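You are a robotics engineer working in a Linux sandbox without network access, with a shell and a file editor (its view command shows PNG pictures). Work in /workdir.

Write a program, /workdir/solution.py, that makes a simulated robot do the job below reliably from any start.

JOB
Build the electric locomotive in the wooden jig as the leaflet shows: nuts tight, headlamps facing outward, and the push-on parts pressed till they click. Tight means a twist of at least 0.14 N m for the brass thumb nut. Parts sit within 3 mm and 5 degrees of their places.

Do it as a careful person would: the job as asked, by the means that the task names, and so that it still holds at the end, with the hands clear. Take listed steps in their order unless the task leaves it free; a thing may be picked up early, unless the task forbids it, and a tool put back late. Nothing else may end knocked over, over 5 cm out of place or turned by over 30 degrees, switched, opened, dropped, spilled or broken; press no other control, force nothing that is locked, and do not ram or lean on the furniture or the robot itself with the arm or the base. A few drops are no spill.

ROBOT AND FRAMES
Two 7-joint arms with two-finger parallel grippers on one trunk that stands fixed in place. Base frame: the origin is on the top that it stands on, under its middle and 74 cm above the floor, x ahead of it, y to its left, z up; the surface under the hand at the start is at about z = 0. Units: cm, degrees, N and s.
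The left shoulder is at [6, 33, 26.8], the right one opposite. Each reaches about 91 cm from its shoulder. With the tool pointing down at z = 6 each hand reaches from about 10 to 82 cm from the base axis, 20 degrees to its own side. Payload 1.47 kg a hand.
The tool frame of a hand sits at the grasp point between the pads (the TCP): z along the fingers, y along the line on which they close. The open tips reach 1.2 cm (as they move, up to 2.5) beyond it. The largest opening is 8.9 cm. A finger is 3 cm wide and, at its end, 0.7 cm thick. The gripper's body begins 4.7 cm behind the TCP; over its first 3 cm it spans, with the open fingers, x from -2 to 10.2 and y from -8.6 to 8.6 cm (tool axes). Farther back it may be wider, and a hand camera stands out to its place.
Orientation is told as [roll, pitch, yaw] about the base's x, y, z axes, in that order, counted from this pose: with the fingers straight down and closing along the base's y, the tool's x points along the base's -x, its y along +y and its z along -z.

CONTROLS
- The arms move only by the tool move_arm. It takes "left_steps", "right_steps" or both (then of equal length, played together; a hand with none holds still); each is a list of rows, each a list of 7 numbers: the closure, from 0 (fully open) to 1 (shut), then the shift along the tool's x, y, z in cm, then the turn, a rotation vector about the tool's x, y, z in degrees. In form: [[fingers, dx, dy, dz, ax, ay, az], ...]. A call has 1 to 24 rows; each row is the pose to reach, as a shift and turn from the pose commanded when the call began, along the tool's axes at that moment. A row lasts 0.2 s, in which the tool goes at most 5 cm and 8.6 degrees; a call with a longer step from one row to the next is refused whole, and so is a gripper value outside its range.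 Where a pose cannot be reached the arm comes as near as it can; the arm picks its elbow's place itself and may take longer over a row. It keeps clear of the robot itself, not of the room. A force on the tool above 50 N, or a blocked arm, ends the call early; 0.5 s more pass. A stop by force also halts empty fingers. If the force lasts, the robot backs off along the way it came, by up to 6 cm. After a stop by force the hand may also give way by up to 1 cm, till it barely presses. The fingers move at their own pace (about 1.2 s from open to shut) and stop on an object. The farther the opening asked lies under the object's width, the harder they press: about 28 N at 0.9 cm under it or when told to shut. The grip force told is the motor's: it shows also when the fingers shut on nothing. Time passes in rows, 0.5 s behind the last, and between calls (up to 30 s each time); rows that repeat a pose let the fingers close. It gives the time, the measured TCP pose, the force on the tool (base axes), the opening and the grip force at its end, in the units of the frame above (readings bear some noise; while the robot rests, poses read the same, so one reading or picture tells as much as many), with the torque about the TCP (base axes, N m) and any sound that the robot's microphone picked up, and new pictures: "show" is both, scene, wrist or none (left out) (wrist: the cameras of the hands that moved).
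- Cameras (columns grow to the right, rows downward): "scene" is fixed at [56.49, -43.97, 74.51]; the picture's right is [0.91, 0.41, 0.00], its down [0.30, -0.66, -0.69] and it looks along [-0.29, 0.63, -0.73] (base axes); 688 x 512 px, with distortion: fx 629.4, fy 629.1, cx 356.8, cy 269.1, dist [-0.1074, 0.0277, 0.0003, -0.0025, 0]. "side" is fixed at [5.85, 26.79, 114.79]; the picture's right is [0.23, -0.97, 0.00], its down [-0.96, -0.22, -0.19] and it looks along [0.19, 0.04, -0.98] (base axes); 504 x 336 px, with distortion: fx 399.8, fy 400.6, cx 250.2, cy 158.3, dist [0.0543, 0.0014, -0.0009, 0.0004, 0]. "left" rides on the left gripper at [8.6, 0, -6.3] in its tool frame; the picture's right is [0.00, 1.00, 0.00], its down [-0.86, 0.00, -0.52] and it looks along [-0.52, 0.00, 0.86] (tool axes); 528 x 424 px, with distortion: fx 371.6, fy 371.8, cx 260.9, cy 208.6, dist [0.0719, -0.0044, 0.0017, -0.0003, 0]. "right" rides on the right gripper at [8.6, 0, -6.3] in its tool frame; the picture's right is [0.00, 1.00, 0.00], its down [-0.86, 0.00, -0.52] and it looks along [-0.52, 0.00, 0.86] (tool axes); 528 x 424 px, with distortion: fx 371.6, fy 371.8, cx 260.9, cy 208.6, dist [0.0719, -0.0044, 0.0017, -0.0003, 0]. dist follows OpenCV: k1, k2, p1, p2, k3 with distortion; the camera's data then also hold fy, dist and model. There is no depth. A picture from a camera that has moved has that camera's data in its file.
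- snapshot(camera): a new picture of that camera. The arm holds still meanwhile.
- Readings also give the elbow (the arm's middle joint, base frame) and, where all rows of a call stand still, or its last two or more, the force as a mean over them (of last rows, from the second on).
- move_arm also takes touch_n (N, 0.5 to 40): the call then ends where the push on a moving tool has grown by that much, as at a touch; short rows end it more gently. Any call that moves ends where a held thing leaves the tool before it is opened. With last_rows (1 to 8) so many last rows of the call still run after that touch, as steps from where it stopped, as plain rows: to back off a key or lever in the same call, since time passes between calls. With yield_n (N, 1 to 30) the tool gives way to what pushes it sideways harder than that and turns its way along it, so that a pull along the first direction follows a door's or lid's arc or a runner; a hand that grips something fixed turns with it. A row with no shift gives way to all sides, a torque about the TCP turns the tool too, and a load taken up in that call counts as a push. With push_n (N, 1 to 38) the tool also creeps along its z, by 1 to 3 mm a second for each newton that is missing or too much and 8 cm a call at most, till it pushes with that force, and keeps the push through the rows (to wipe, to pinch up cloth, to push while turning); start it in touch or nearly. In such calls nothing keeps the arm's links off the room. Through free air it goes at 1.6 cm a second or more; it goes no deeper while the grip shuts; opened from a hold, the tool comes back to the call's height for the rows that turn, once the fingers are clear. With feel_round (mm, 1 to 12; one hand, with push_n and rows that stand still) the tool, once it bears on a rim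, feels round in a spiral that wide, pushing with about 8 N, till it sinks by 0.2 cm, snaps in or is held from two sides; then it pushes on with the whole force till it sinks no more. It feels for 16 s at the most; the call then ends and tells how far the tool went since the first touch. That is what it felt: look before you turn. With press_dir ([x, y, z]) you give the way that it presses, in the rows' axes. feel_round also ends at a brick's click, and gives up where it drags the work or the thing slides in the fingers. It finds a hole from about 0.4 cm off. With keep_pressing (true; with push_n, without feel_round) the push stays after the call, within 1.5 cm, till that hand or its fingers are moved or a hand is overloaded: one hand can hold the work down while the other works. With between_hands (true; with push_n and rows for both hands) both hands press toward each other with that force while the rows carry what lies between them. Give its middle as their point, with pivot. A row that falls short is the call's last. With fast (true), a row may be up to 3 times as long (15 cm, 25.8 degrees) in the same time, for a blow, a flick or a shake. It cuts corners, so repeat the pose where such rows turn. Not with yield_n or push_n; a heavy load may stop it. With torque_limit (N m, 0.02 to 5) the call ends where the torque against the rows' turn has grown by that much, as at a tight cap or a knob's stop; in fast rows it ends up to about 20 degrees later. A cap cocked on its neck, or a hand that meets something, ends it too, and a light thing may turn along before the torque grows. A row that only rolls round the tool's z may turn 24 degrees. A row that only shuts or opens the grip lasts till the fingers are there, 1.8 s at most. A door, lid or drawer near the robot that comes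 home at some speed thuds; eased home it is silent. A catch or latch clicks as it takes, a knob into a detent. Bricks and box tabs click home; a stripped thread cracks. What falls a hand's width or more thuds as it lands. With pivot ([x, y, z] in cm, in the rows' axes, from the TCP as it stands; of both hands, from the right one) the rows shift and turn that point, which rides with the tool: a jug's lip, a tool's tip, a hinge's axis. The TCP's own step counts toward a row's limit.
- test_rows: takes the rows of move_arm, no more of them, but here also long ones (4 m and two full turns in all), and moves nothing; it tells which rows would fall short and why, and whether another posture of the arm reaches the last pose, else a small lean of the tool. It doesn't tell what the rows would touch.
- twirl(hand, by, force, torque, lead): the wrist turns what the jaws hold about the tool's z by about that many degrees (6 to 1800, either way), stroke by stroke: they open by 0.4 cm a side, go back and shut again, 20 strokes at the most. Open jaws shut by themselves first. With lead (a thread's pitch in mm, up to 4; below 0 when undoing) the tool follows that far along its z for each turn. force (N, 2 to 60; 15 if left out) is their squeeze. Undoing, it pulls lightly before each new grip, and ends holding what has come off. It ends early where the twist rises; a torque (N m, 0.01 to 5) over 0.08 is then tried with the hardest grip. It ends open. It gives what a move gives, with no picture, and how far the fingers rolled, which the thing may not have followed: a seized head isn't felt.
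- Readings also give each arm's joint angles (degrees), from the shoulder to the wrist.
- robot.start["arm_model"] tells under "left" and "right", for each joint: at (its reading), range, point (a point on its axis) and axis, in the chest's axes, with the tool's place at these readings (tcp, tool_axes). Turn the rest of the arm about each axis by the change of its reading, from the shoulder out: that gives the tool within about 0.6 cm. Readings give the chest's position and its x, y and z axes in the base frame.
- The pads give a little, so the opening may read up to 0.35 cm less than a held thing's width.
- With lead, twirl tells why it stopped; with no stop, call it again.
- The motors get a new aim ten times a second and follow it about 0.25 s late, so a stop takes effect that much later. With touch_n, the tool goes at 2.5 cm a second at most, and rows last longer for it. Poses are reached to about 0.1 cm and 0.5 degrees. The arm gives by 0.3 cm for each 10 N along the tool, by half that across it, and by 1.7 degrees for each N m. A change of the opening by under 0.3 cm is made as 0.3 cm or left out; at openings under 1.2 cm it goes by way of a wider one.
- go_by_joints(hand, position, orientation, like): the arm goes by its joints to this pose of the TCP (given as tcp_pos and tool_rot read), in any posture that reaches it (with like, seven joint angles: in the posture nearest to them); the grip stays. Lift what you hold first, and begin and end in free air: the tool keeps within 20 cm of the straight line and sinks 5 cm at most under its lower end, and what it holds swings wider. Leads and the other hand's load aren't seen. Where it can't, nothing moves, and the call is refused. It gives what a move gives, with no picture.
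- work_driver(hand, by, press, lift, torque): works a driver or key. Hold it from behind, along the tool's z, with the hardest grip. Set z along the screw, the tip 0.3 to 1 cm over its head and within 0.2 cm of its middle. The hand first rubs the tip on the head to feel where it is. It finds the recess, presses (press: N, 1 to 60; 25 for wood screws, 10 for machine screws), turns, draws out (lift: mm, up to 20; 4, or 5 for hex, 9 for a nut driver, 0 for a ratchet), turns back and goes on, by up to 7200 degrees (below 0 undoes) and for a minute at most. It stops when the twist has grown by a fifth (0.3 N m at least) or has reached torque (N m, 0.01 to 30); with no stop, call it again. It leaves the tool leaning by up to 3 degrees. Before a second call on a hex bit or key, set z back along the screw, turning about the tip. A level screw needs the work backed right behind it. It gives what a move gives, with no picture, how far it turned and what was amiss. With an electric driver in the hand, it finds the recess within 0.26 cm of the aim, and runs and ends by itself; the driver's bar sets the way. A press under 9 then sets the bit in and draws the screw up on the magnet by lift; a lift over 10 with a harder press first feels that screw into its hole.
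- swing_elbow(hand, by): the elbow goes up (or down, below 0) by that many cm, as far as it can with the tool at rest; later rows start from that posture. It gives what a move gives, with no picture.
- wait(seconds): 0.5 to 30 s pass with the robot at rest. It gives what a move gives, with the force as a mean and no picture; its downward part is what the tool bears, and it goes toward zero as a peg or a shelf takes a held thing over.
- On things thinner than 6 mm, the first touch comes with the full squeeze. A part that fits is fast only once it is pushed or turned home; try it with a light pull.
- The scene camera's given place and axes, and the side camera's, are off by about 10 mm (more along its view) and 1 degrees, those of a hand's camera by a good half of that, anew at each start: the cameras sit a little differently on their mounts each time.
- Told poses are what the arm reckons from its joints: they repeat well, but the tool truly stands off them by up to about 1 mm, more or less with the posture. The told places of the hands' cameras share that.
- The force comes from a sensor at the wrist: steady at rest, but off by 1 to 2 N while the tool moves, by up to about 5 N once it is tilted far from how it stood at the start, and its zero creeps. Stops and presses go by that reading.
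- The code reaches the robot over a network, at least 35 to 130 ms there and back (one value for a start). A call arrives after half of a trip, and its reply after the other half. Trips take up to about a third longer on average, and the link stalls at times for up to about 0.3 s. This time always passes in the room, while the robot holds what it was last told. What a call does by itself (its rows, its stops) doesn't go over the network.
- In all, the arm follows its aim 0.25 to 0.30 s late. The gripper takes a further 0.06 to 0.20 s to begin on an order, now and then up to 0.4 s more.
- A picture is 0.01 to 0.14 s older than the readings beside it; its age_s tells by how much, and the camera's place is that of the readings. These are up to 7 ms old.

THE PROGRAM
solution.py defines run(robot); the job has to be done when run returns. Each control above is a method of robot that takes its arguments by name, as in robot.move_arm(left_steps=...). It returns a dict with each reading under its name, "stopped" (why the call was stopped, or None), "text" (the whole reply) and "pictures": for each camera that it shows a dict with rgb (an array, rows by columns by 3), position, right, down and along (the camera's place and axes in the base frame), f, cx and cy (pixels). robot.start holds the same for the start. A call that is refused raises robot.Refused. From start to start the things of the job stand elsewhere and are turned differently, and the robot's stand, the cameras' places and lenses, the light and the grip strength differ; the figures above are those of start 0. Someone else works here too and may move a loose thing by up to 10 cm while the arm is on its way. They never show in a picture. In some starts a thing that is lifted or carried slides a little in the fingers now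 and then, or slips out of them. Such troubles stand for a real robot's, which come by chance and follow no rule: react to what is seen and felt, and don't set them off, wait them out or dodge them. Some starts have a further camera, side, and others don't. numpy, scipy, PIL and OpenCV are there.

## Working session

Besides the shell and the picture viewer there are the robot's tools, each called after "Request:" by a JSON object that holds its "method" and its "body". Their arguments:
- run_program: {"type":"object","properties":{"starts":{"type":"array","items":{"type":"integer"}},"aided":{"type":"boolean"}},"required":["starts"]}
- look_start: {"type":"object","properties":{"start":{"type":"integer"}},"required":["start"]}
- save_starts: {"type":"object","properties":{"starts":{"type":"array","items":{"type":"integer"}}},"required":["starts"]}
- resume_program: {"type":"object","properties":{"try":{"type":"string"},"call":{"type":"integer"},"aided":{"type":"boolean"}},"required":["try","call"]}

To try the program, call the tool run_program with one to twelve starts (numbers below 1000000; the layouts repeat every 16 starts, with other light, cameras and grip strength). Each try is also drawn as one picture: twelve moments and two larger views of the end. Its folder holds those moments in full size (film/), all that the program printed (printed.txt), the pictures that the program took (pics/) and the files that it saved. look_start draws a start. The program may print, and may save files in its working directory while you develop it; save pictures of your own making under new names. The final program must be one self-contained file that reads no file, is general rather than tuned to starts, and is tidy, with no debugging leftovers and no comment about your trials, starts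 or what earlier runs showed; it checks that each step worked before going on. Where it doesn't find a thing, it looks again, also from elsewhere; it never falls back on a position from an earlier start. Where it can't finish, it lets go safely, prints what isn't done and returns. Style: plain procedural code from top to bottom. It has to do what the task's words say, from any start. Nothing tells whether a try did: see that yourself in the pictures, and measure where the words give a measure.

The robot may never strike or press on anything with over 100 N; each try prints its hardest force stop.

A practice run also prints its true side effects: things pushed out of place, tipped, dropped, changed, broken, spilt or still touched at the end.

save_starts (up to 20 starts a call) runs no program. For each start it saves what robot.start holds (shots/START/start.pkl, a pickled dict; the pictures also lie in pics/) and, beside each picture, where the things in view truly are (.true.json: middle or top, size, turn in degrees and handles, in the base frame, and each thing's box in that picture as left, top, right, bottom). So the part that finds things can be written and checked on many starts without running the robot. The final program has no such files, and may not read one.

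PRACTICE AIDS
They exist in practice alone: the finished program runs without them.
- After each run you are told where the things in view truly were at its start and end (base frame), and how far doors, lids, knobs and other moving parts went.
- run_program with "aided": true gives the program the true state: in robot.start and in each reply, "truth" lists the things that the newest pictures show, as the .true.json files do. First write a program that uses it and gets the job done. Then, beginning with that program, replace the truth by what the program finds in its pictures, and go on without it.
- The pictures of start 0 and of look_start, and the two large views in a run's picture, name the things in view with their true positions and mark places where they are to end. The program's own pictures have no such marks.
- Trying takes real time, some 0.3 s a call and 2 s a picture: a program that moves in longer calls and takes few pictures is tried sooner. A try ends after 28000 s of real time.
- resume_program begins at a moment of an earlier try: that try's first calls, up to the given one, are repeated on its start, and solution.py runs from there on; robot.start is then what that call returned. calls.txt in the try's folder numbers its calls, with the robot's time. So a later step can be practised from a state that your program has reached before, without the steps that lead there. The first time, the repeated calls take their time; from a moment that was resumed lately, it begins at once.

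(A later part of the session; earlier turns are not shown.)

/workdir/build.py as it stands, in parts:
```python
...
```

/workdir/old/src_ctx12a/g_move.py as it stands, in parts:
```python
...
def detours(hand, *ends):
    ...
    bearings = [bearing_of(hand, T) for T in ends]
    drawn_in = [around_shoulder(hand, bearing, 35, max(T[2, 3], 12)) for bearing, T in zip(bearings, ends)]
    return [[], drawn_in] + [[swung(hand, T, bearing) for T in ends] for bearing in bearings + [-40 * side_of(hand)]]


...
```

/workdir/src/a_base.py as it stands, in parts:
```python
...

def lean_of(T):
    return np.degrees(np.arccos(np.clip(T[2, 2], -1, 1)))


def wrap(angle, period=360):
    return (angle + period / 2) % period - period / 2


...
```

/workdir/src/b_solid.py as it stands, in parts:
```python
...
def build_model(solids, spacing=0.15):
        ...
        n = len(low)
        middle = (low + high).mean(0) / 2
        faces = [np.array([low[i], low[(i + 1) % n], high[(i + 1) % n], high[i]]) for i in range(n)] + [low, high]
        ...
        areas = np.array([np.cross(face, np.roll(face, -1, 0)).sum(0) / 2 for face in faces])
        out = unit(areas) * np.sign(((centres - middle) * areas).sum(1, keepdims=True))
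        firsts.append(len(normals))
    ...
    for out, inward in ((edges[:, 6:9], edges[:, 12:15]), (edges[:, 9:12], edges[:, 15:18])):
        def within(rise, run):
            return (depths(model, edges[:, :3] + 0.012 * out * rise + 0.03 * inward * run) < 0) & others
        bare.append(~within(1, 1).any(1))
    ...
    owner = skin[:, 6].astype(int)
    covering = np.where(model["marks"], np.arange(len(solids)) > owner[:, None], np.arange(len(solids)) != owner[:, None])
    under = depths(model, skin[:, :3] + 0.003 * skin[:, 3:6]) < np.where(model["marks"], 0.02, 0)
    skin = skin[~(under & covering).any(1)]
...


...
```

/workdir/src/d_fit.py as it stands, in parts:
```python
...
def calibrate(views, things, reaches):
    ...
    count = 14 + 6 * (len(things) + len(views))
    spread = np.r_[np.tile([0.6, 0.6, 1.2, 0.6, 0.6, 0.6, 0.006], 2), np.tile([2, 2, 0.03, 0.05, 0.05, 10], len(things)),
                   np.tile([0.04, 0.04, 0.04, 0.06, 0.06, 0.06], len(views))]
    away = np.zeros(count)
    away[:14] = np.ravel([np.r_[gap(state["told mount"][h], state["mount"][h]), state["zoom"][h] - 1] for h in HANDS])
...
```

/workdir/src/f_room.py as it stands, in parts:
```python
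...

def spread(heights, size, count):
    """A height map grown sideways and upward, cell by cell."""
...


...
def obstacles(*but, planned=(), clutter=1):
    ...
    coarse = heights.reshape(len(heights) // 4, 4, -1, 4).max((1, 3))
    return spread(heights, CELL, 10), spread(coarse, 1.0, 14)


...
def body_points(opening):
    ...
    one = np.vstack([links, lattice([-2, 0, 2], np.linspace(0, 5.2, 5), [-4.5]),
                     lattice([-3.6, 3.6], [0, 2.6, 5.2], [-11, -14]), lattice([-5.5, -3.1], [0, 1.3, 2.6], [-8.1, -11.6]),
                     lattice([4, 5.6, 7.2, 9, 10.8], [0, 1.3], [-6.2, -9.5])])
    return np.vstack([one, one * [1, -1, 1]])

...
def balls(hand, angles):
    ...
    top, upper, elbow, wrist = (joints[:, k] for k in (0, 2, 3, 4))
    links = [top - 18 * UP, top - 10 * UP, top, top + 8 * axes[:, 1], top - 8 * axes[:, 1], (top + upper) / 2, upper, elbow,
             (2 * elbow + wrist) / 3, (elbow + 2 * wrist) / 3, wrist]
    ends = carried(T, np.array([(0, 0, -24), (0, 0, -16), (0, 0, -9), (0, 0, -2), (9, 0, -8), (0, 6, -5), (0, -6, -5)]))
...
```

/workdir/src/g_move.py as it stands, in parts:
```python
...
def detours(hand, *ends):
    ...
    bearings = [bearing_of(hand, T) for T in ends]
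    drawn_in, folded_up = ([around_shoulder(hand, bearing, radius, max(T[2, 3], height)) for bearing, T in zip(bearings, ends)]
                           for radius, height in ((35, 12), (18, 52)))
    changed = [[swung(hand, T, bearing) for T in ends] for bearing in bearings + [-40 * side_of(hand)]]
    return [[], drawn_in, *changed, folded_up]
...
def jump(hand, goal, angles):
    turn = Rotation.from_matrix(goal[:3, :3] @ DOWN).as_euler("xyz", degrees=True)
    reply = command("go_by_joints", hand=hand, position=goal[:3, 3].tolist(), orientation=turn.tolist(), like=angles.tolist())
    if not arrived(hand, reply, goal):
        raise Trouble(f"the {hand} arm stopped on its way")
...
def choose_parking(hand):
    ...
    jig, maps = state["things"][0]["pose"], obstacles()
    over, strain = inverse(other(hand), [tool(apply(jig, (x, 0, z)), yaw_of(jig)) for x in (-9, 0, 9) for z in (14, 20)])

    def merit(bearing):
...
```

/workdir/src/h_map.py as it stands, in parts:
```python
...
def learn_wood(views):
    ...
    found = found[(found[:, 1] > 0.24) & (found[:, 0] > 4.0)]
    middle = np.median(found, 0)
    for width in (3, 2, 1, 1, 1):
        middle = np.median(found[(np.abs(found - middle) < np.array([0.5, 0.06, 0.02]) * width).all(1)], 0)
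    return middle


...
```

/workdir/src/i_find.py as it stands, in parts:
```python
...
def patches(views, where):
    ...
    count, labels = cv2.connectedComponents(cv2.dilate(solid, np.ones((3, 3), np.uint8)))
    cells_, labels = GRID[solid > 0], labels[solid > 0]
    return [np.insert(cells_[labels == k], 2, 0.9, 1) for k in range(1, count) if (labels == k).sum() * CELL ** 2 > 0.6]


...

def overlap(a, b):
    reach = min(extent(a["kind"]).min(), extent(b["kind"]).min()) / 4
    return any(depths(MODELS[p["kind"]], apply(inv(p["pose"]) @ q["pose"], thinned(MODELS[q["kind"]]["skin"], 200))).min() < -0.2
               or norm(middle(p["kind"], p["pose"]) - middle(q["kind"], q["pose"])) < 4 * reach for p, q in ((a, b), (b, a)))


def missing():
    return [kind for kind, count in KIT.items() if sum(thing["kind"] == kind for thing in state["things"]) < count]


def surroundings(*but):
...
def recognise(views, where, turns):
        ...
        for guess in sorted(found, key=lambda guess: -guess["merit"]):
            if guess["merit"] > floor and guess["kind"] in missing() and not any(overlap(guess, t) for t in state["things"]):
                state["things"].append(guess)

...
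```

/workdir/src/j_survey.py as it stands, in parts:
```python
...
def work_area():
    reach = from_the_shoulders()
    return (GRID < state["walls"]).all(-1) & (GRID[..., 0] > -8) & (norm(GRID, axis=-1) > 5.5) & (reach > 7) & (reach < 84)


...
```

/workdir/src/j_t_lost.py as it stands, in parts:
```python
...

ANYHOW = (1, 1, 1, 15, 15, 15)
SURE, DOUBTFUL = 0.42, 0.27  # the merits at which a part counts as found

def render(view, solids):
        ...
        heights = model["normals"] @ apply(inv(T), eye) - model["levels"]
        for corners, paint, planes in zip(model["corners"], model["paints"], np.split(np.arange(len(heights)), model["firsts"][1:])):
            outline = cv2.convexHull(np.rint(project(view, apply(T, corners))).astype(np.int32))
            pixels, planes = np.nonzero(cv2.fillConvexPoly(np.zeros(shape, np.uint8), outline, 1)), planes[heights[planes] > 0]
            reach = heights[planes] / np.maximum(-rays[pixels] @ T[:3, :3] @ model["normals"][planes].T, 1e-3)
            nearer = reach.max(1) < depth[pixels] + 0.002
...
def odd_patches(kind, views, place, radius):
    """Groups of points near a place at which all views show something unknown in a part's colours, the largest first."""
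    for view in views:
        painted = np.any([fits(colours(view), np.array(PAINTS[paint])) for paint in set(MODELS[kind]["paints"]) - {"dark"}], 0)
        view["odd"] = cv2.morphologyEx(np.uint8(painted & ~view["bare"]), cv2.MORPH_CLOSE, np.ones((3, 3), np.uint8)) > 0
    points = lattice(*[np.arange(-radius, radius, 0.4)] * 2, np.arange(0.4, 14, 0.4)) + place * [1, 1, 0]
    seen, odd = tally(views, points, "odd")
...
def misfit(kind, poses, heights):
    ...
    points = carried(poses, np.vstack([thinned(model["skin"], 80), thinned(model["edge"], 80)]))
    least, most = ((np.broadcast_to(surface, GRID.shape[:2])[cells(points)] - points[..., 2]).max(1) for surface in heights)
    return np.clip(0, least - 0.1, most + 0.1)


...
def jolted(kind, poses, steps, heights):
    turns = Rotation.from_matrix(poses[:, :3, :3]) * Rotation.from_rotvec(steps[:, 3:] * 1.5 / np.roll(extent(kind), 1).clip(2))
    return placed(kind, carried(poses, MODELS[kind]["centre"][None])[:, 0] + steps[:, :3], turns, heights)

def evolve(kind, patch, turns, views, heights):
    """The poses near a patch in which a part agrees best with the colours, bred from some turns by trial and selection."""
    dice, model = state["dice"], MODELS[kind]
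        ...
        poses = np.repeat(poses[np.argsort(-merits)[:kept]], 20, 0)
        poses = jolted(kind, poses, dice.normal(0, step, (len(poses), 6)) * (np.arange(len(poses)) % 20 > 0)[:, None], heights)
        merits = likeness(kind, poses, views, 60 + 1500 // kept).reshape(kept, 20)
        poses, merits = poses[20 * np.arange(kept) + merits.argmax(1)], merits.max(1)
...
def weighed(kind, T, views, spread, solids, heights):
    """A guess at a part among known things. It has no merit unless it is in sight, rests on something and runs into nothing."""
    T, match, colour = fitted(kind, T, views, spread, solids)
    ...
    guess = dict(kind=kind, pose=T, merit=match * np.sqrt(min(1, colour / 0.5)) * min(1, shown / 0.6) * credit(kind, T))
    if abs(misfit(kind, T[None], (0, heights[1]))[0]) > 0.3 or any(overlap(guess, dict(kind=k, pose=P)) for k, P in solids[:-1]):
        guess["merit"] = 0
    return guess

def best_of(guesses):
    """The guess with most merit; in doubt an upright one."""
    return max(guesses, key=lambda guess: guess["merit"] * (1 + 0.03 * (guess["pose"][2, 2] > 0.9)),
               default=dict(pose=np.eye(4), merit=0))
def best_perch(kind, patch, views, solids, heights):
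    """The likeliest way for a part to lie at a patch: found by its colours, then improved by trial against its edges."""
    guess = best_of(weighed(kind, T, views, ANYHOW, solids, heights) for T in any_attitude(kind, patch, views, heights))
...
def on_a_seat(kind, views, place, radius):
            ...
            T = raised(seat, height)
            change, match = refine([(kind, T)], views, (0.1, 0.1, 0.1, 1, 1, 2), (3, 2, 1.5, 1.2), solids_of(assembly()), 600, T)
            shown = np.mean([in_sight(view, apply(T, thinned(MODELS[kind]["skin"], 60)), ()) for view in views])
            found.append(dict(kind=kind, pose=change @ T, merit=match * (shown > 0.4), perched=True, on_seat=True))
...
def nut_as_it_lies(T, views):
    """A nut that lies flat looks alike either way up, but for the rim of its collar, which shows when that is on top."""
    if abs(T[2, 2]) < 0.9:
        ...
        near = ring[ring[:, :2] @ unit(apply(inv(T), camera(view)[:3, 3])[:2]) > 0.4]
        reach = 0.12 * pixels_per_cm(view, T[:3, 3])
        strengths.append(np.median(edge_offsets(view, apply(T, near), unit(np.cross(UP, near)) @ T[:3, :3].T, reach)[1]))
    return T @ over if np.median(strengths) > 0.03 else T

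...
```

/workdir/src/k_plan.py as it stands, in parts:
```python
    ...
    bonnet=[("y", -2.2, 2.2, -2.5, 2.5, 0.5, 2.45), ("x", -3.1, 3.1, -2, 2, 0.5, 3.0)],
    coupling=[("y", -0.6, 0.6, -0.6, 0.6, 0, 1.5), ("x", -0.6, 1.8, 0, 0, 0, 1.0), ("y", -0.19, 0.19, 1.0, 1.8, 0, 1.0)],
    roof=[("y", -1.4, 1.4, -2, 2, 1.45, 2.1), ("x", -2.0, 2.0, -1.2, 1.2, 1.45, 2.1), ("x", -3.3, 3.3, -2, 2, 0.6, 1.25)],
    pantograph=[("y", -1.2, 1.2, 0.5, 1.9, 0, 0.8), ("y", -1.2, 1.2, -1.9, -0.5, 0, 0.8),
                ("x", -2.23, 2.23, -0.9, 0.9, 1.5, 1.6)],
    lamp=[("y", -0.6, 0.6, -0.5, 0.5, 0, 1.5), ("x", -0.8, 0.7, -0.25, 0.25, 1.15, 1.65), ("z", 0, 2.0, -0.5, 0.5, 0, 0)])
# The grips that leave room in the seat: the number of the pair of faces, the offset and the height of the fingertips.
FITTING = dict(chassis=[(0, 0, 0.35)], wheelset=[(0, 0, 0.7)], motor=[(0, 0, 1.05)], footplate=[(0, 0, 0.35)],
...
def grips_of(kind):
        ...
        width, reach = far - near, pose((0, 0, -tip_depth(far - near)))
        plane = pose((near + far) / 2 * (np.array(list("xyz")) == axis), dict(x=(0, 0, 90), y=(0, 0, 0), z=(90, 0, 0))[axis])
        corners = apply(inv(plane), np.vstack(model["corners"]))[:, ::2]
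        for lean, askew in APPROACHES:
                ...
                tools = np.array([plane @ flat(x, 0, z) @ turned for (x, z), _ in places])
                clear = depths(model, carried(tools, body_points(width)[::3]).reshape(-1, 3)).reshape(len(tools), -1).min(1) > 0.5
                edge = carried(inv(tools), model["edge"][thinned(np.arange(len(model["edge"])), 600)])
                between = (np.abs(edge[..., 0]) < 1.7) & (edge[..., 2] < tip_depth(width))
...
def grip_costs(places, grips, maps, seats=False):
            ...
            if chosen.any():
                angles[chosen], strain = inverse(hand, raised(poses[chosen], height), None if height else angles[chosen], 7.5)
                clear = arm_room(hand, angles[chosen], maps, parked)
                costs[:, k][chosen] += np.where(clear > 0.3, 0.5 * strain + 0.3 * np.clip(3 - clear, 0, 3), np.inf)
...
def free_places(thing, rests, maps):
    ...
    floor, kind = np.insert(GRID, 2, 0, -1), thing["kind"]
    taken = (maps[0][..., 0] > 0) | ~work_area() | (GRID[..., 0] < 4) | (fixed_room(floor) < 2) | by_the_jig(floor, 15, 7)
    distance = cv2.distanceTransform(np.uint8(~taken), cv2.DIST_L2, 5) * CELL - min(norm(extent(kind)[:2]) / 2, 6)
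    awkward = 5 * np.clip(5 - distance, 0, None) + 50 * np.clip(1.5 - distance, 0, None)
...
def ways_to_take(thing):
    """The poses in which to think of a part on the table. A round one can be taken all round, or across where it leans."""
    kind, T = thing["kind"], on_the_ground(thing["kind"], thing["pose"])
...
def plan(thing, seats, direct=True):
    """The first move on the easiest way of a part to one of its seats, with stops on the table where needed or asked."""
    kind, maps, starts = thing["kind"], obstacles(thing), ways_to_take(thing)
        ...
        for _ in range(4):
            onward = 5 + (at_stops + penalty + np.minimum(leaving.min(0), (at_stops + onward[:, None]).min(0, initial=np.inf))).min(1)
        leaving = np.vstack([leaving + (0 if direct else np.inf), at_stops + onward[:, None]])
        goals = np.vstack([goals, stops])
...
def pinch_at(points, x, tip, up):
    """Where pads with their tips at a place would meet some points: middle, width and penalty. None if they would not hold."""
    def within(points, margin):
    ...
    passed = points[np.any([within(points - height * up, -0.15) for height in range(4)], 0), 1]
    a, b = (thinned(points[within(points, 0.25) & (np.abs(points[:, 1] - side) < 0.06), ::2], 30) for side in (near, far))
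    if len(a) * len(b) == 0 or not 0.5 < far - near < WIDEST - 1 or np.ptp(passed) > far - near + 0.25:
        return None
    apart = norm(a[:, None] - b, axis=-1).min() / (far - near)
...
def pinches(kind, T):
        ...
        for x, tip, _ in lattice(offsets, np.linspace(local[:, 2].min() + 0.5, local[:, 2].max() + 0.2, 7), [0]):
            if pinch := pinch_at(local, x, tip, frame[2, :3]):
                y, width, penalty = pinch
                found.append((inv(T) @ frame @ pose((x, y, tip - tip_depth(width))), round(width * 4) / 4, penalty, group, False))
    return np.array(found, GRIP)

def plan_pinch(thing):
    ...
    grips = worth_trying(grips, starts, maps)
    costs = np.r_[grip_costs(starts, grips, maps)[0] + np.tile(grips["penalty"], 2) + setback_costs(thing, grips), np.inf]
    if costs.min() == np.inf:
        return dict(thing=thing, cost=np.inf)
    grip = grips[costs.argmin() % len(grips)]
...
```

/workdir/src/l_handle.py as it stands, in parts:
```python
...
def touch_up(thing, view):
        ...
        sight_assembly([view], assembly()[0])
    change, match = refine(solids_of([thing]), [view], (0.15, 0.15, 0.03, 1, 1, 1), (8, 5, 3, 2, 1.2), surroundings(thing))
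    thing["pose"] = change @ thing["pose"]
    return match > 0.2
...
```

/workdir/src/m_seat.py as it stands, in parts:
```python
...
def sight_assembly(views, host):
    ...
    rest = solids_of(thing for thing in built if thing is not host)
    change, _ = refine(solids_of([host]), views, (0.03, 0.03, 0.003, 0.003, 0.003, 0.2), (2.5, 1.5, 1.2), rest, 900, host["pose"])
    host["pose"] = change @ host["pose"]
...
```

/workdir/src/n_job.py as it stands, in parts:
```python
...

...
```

```bash
cd /workdir; cp -r src old/src_ctx12b; cat > e1.py <<'F'
exec(open('ed.py').read())
cut('a_base.py','def lean_of(T):','def wrap(','')
sub('b_solid.py','''    covering = np.where(model["marks"], np.arange(len(solids)) > owner[:, None], np.arange(len(solids)) != owner[:, None])
''','''    later_by = np.arange(len(solids)) - owner[:, None]
    covering = np.where(model["marks"], later_by > 0, later_by != 0)
''')
sub('b_solid.py','middle = (low + high).mean(0) / 2','core = (low + high).mean(0) / 2')
sub('b_solid.py','(centres - middle)','(centres - core)')
sub('b_solid.py','def within(rise, run):','def within(up, across):')
sub('b_solid.py','0.012 * out * rise + 0.03 * inward * run)','0.012 * out * up + 0.03 * inward * across)')
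sub('d_fit.py','''    spread = np.r_[np.tile([0.6, 0.6, 1.2, 0.6, 0.6, 0.6, 0.006], 2), np.tile([2, 2, 0.03, 0.05, 0.05, 10], len(things)),
''','''    spread = np.r_[np.tile([0.6, 0.6, 1.2, 0.6, 0.6, 0.6, 0.006], 2),
                   np.tile([2, 2, 0.03, 0.05, 0.05, 10], len(things)),
''')
sub('f_room.py','def spread(heights, size, count):','def grown(heights, size, count):')
sub('f_room.py','return spread(heights, CELL, 10), spread(coarse, 1.0, 14)','return grown(heights, CELL, 10), grown(coarse, 1.0, 14)')
sub('f_room.py','''                     lattice([-3.6, 3.6], [0, 2.6, 5.2], [-11, -14]), lattice([-5.5, -3.1], [0, 1.3, 2.6], [-8.1, -11.6]),
''','''                     lattice([-3.6, 3.6], [0, 2.6, 5.2], [-11, -14]),
                     lattice([-5.5, -3.1], [0, 1.3, 2.6], [-8.1, -11.6]),
''')
sub('f_room.py','''top - 8 * axes[:, 1], (top + upper) / 2, upper, elbow,
             (2''','''top - 8 * axes[:, 1], (top + upper) / 2,
             upper, elbow, (2''')
sub('g_move.py','''    drawn_in, folded_up = ([around_shoulder(hand, bearing, radius, max(T[2, 3], height)) for bearing, T in zip(bearings, ends)]
                           for radius, height in ((35, 12), (17, 26)))
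'''.replace('(17, 26)','(18, 52)'),'''    drawn_in = [around_shoulder(hand, bearing, 35, max(T[2, 3], 12)) for bearing, T in zip(bearings, ends)]
    folded_up = [around_shoulder(hand, bearing, 18, 52) for bearing in bearings]
''')
sub('g_move.py','''orientation=turn.tolist(), like=angles.tolist())''','''orientation=turn.tolist(),
                    like=angles.tolist())''')
sub('g_move.py','''    over, strain = inverse(other(hand), [tool(apply(jig, (x, 0, z)), yaw_of(jig)) for x in (-9, 0, 9) for z in (14, 20)])
''','''    at_work = [tool(apply(jig, (x, 0, z)), yaw_of(jig)) for x in (-9, 0, 9) for z in (14, 20)]
    over, strain = inverse(other(hand), at_work)
''')
sub('h_map.py','''    middle = np.median(found, 0)
    for width in (3, 2, 1, 1, 1):
        middle = np.median(found[(np.abs(found - middle) < np.array([0.5, 0.06, 0.02]) * width).all(1)], 0)
    return middle
''','''    tint = np.median(found, 0)
    for width in (3, 2, 1, 1, 1):
        tint = np.median(found[(np.abs(found - tint) < np.array([0.5, 0.06, 0.02]) * width).all(1)], 0)
    return tint
''')
cut('i_find.py','def overlap(a, b):','def missing():','''def overlap(a, b):
    """Whether two things would take up the same room."""
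    def enters(p, q):
        points = apply(inv(p["pose"]) @ q["pose"], thinned(MODELS[q["kind"]]["skin"], 200))
        return depths(MODELS[p["kind"]], points).min() < -0.2
    apart = norm(middle(a["kind"], a["pose"]) - middle(b["kind"], b["pose"]))
    return apart < min(extent(a["kind"]).min(), extent(b["kind"]).min()) or enters(a, b) or enters(b, a)


''')
sub('i_find.py','''            if guess["merit"] > floor and guess["kind"] in missing() and not any(overlap(guess, t) for t in state["things"]):
''','''            wanted = guess["merit"] > floor and guess["kind"] in missing()
            if wanted and not any(overlap(guess, known) for known in state["things"]):
''')
sub('i_find.py','''    cells_, labels = GRID[solid > 0], labels[solid > 0]
    return [np.insert(cells_[labels == k], 2, 0.9, 1) for k in range(1, count) if (labels == k).sum() * CELL ** 2 > 0.6]
''','''    spots, labels = GRID[solid > 0], labels[solid > 0]
    return [np.insert(spots[labels == k], 2, 0.9, 1) for k in range(1, count) if (labels == k).sum() * CELL ** 2 > 0.6]
''')
sub('j_survey.py','''    return (GRID < state["walls"]).all(-1) & (GRID[..., 0] > -8) & (norm(GRID, axis=-1) > 5.5) & (reach > 7) & (reach < 84)
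''','''    table = (GRID < state["walls"]).all(-1) & (GRID[..., 0] > -8)
    return table & (norm(GRID, axis=-1) > 5.5) & (reach > 7) & (reach < 84)
''')
sub('j_t_lost.py','''        for corners, paint, planes in zip(model["corners"], model["paints"], np.split(np.arange(len(heights)), model["firsts"][1:])):
''','''        bounds = np.split(np.arange(len(heights)), model["firsts"][1:])
        for corners, paint, planes in zip(model["corners"], model["paints"], bounds):
''')
sub('j_t_lost.py','''            pixels, planes = np.nonzero(cv2.fillConvexPoly(np.zeros(shape, np.uint8), outline, 1)), planes[heights[planes] > 0]
''','''            pixels = np.nonzero(cv2.fillConvexPoly(np.zeros(shape, np.uint8), outline, 1))
            planes = planes[heights[planes] > 0]
''')
sub('j_t_lost.py','''    """Groups of points near a place at which all views show something unknown in a part's colours, the largest first."""
    for view in views:
        painted = np.any([fits(colours(view), np.array(PAINTS[paint])) for paint in set(MODELS[kind]["paints"]) - {"dark"}], 0)
        view["odd"] = cv2.morphologyEx(np.uint8(painted & ~view["bare"]), cv2.MORPH_CLOSE, np.ones((3, 3), np.uint8)) > 0
''','''    """Groups of points near a place at which all views show something unknown in a part's colours, largest first."""
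    paints = set(MODELS[kind]["paints"]) - {"dark"}
    for view in views:
        painted = np.any([fits(colours(view), np.array(PAINTS[paint])) for paint in paints], 0) & ~view["bare"]
        view["odd"] = cv2.morphologyEx(np.uint8(painted), cv2.MORPH_CLOSE, np.ones((3, 3), np.uint8)) > 0
''')
sub('j_t_lost.py','''    least, most = ((np.broadcast_to(surface, GRID.shape[:2])[cells(points)] - points[..., 2]).max(1) for surface in heights)
''','''    least, most = ((np.broadcast_to(surface, GRID.shape[:2])[cells(points)] - points[..., 2]).max(1)
                   for surface in heights)
''')
sub('j_t_lost.py','''    turns = Rotation.from_matrix(poses[:, :3, :3]) * Rotation.from_rotvec(steps[:, 3:] * 1.5 / np.roll(extent(kind), 1).clip(2))
''','''    twists = Rotation.from_rotvec(steps[:, 3:] * 1.5 / np.roll(extent(kind), 1).clip(2))
    turns = Rotation.from_matrix(poses[:, :3, :3]) * twists
''')
sub('j_t_lost.py','''agrees best with the colours, bred from some turns by trial and selection."""''','''agrees best with the colours, by random search from some turns."""''')
sub('j_t_lost.py','''        poses = jolted(kind, poses, dice.normal(0, step, (len(poses), 6)) * (np.arange(len(poses)) % 20 > 0)[:, None], heights)
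''','''        jolts = dice.normal(0, step, (len(poses), 6)) * (np.arange(len(poses)) % 20 > 0)[:, None]
        poses = jolted(kind, poses, jolts, heights)
''')
sub('j_t_lost.py','''It has no merit unless it is in sight, rests on something and runs into nothing."""''','''It has merit only if it is in sight, is borne and runs into nothing."""''')
sub('j_t_lost.py','''    if abs(misfit(kind, T[None], (0, heights[1]))[0]) > 0.3 or any(overlap(guess, dict(kind=k, pose=P)) for k, P in solids[:-1]):
''','''    borne = abs(misfit(kind, T[None], (0, heights[1]))[0]) <= 0.3
    if not borne or any(overlap(guess, dict(kind=k, pose=P)) for k, P in solids[:-1]):
''')
sub('j_t_lost.py','''found by its colours, then improved by trial against its edges."""''','''found by its colours, then improved against its edges."""''')
sub('j_t_lost.py','''def best_of(guesses):
    """The guess with most merit; in doubt an upright one."""
    return max(guesses,''','''def best_of(found):
    """The guess with most merit; in doubt an upright one."""
    return max(found,''')
sub('j_t_lost.py','''            change, match = refine([(kind, T)], views, (0.1, 0.1, 0.1, 1, 1, 2), (3, 2, 1.5, 1.2), solids_of(assembly()), 600, T)
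''','''            change, match = refine([(kind, T)], views, IN_A_SEAT, (3, 2, 1.5, 1.2), solids_of(assembly()), 600, T)
''')
sub('j_t_lost.py','''ANYHOW = (1, 1, 1, 15, 15, 15)
''','''ANYHOW, IN_A_SEAT = (1, 1, 1, 15, 15, 15), (0.1, 0.1, 0.1, 1, 1, 2)
''')
sub('j_t_lost.py','''but for the rim of its collar, which shows when that is on top."""''','''but for the rim of its collar when that is on top."""''')
sub('j_t_lost.py','''        reach = 0.12 * pixels_per_cm(view, T[:3, 3])
        strengths.append(np.median(edge_offsets(view, apply(T, near), unit(np.cross(UP, near)) @ T[:3, :3].T, reach)[1]))
''','''        along, reach = unit(np.cross(UP, near)) @ T[:3, :3].T, 0.12 * pixels_per_cm(view, T[:3, 3])
        strengths.append(np.median(edge_offsets(view, apply(T, near), along, reach)[1]))
''')
sub('k_plan.py','''("x", -0.6, 1.8, 0, 0, 0, 1.0), ("y", -0.19''','''("x", -0.6, 1.8, 0, 0, 0, 1.0),
              ("y", -0.19''')
sub('k_plan.py','''1.45, 2.1), ("x", -3.3''','''1.45, 2.1),
          ("x", -3.3''')
sub('k_plan.py','''1.15, 1.65), ("z", 0''','''1.15, 1.65),
          ("z", 0''')
sub('k_plan.py','''        plane = pose((near + far) / 2 * (np.array(list("xyz")) == axis), dict(x=(0, 0, 90), y=(0, 0, 0), z=(90, 0, 0))[axis])
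''','''        turn = dict(x=(0, 0, 90), y=(0, 0, 0), z=(90, 0, 0))[axis]
        plane = pose((near + far) / 2 * (np.array(list("xyz")) == axis), turn)
''')
sub('k_plan.py','''                clear = depths(model, carried(tools, body_points(width)[::3]).reshape(-1, 3)).reshape(len(tools), -1).min(1) > 0.5
''','''                body = carried(tools, body_points(width)[::3]).reshape(-1, 3)
                clear = depths(model, body).reshape(len(tools), -1).min(1) > 0.5
''')
sub('k_plan.py','''                angles[chosen], strain = inverse(hand, raised(poses[chosen], height), None if height else angles[chosen], 7.5)
''','''                near = None if height else angles[chosen]
                angles[chosen], strain = inverse(hand, raised(poses[chosen], height), near, 7.5)
''')
sub('k_plan.py','''    taken = (maps[0][..., 0] > 0) | ~work_area() | (GRID[..., 0] < 4) | (fixed_room(floor) < 2) | by_the_jig(floor, 15, 7)
''','''    taken = (maps[0][..., 0] > 0) | (fixed_room(floor) < 2) | by_the_jig(floor, 15, 7)
    taken |= ~work_area() | (GRID[..., 0] < 4)
''')
sub('k_plan.py','''"""The poses in which to think of a part on the table. A round one can be taken all round, or across where it leans."""''','''"""The poses in which to think of a part on the table. A round one is taken from any side, or across its lean."""''')
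sub('k_plan.py','''with stops on the table where needed or asked."""''','''with stops on the table if need be."""''')
sub('k_plan.py','''            onward = 5 + (at_stops + penalty + np.minimum(leaving.min(0), (at_stops + onward[:, None]).min(0, initial=np.inf))).min(1)
''','''            by_a_stop = (at_stops + onward[:, None]).min(0, initial=np.inf)
            onward = 5 + (at_stops + penalty + np.minimum(leaving.min(0), by_a_stop)).min(1)
''')
sub('k_plan.py','''middle, width and penalty. None if they would not hold."""''','''middle, width, penalty. None for no hold."""''')
sub('k_plan.py','''    a, b = (thinned(points[within(points, 0.25) & (np.abs(points[:, 1] - side) < 0.06), ::2], 30) for side in (near, far))
''','''    a, b = (thinned(points[within(points, 0.25) & (np.abs(points[:, 1] - side) < 0.06), ::2], 30)
            for side in (near, far))
''')
sub('k_plan.py','''            if pinch := pinch_at(local, x, tip, frame[2, :3]):
                y, width, penalty = pinch
                found.append((inv(T) @ frame @ pose((x, y, tip - tip_depth(width))), round(width * 4) / 4, penalty, group, False))
''','''            if hold := pinch_at(local, x, tip, frame[2, :3]):
                y, width, penalty = hold
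                grip = inv(T) @ frame @ pose((x, y, tip - tip_depth(width)))
                found.append((grip, round(width * 4) / 4, penalty, group, False))
''')
sub('k_plan.py','''    costs = np.r_[grip_costs(starts, grips, maps)[0] + np.tile(grips["penalty"], 2) + setback_costs(thing, grips), np.inf]
    if costs.min() == np.inf:
''','''    costs = grip_costs(starts, grips, maps)[0] + np.tile(grips["penalty"], 2) + setback_costs(thing, grips)
    if costs.min(initial=np.inf) == np.inf:
''')
sub('l_handle.py','''    change, match = refine(solids_of([thing]), [view], (0.15, 0.15, 0.03, 1, 1, 1), (8, 5, 3, 2, 1.2), surroundings(thing))
''','''    spread = (0.15, 0.15, 0.03, 1, 1, 1)
    change, match = refine(solids_of([thing]), [view], spread, (8, 5, 3, 2, 1.2), surroundings(thing))
''')
sub('m_seat.py','''    change, _ = refine(solids_of([host]), views, (0.03, 0.03, 0.003, 0.003, 0.003, 0.2), (2.5, 1.5, 1.2), rest, 900, host["pose"])
''','''    spread = (0.03, 0.03, 0.003, 0.003, 0.003, 0.2)
    change, _ = refine(solids_of([host]), views, spread, (2.5, 1.5, 1.2), rest, 900, host["pose"])
''')
sub('m_seat.py','views, (0.1, 0.1, 0.1, 1, 1, 2), (7, 4','views, IN_A_SEAT, (7, 4')
cut('n_job.py','    state.update(robot=robot,','    state["told mount"] =','''    state.update(robot=robot, reading=robot.start, arms=robot.start["arm_model"],
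                 chest=np.array(robot.start["chest position"]), closure=dict.fromkeys(HANDS, 0.0),
                 zoom=dict.fromkeys(HANDS, 1.0), wood={}, things=[], held=None, move=None, clicked=False, setbacks=[],
                 faults=[], walls=(60, 56), leaflet=flat(200, 0), parking=dict(left=15, right=-45),
                 clutter=np.zeros(GRID.shape[:2], np.float32), dice=np.random.default_rng(0))
''')
sub('n_job.py','''    def distance(known):
        return norm(middle(known["kind"], known["pose"]) - middle(thing["kind"], thing["pose"])) - extent(known["kind"]).max() / 2
''','''    def distance(known):
        apart = norm(middle(known["kind"], known["pose"]) - middle(thing["kind"], thing["pose"]))
        return apart - extent(known["kind"]).max() / 2
''')
F
python e1.py; awk 'length>120 {print FILENAME":"FNR":"$0}' src/[a-y]_*.py | sed 's#src/##'; grep -n "lean_of\|spread(" src/*.py dev.py t_mock.py x_drop.py | head; python build.py log; (time python t_mock.py 4) 2>&1 | tail -8 | cut -c1-200
```

```text
2713 lines
4 calls 513 top 26 [] 205

real	4m6.513s
user	3m28.374s
sys	0m1.099s
```

```bash
cd /workdir; python build.py log; cp -r src old/src_ctx12c
```

```text
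2713 lines
```

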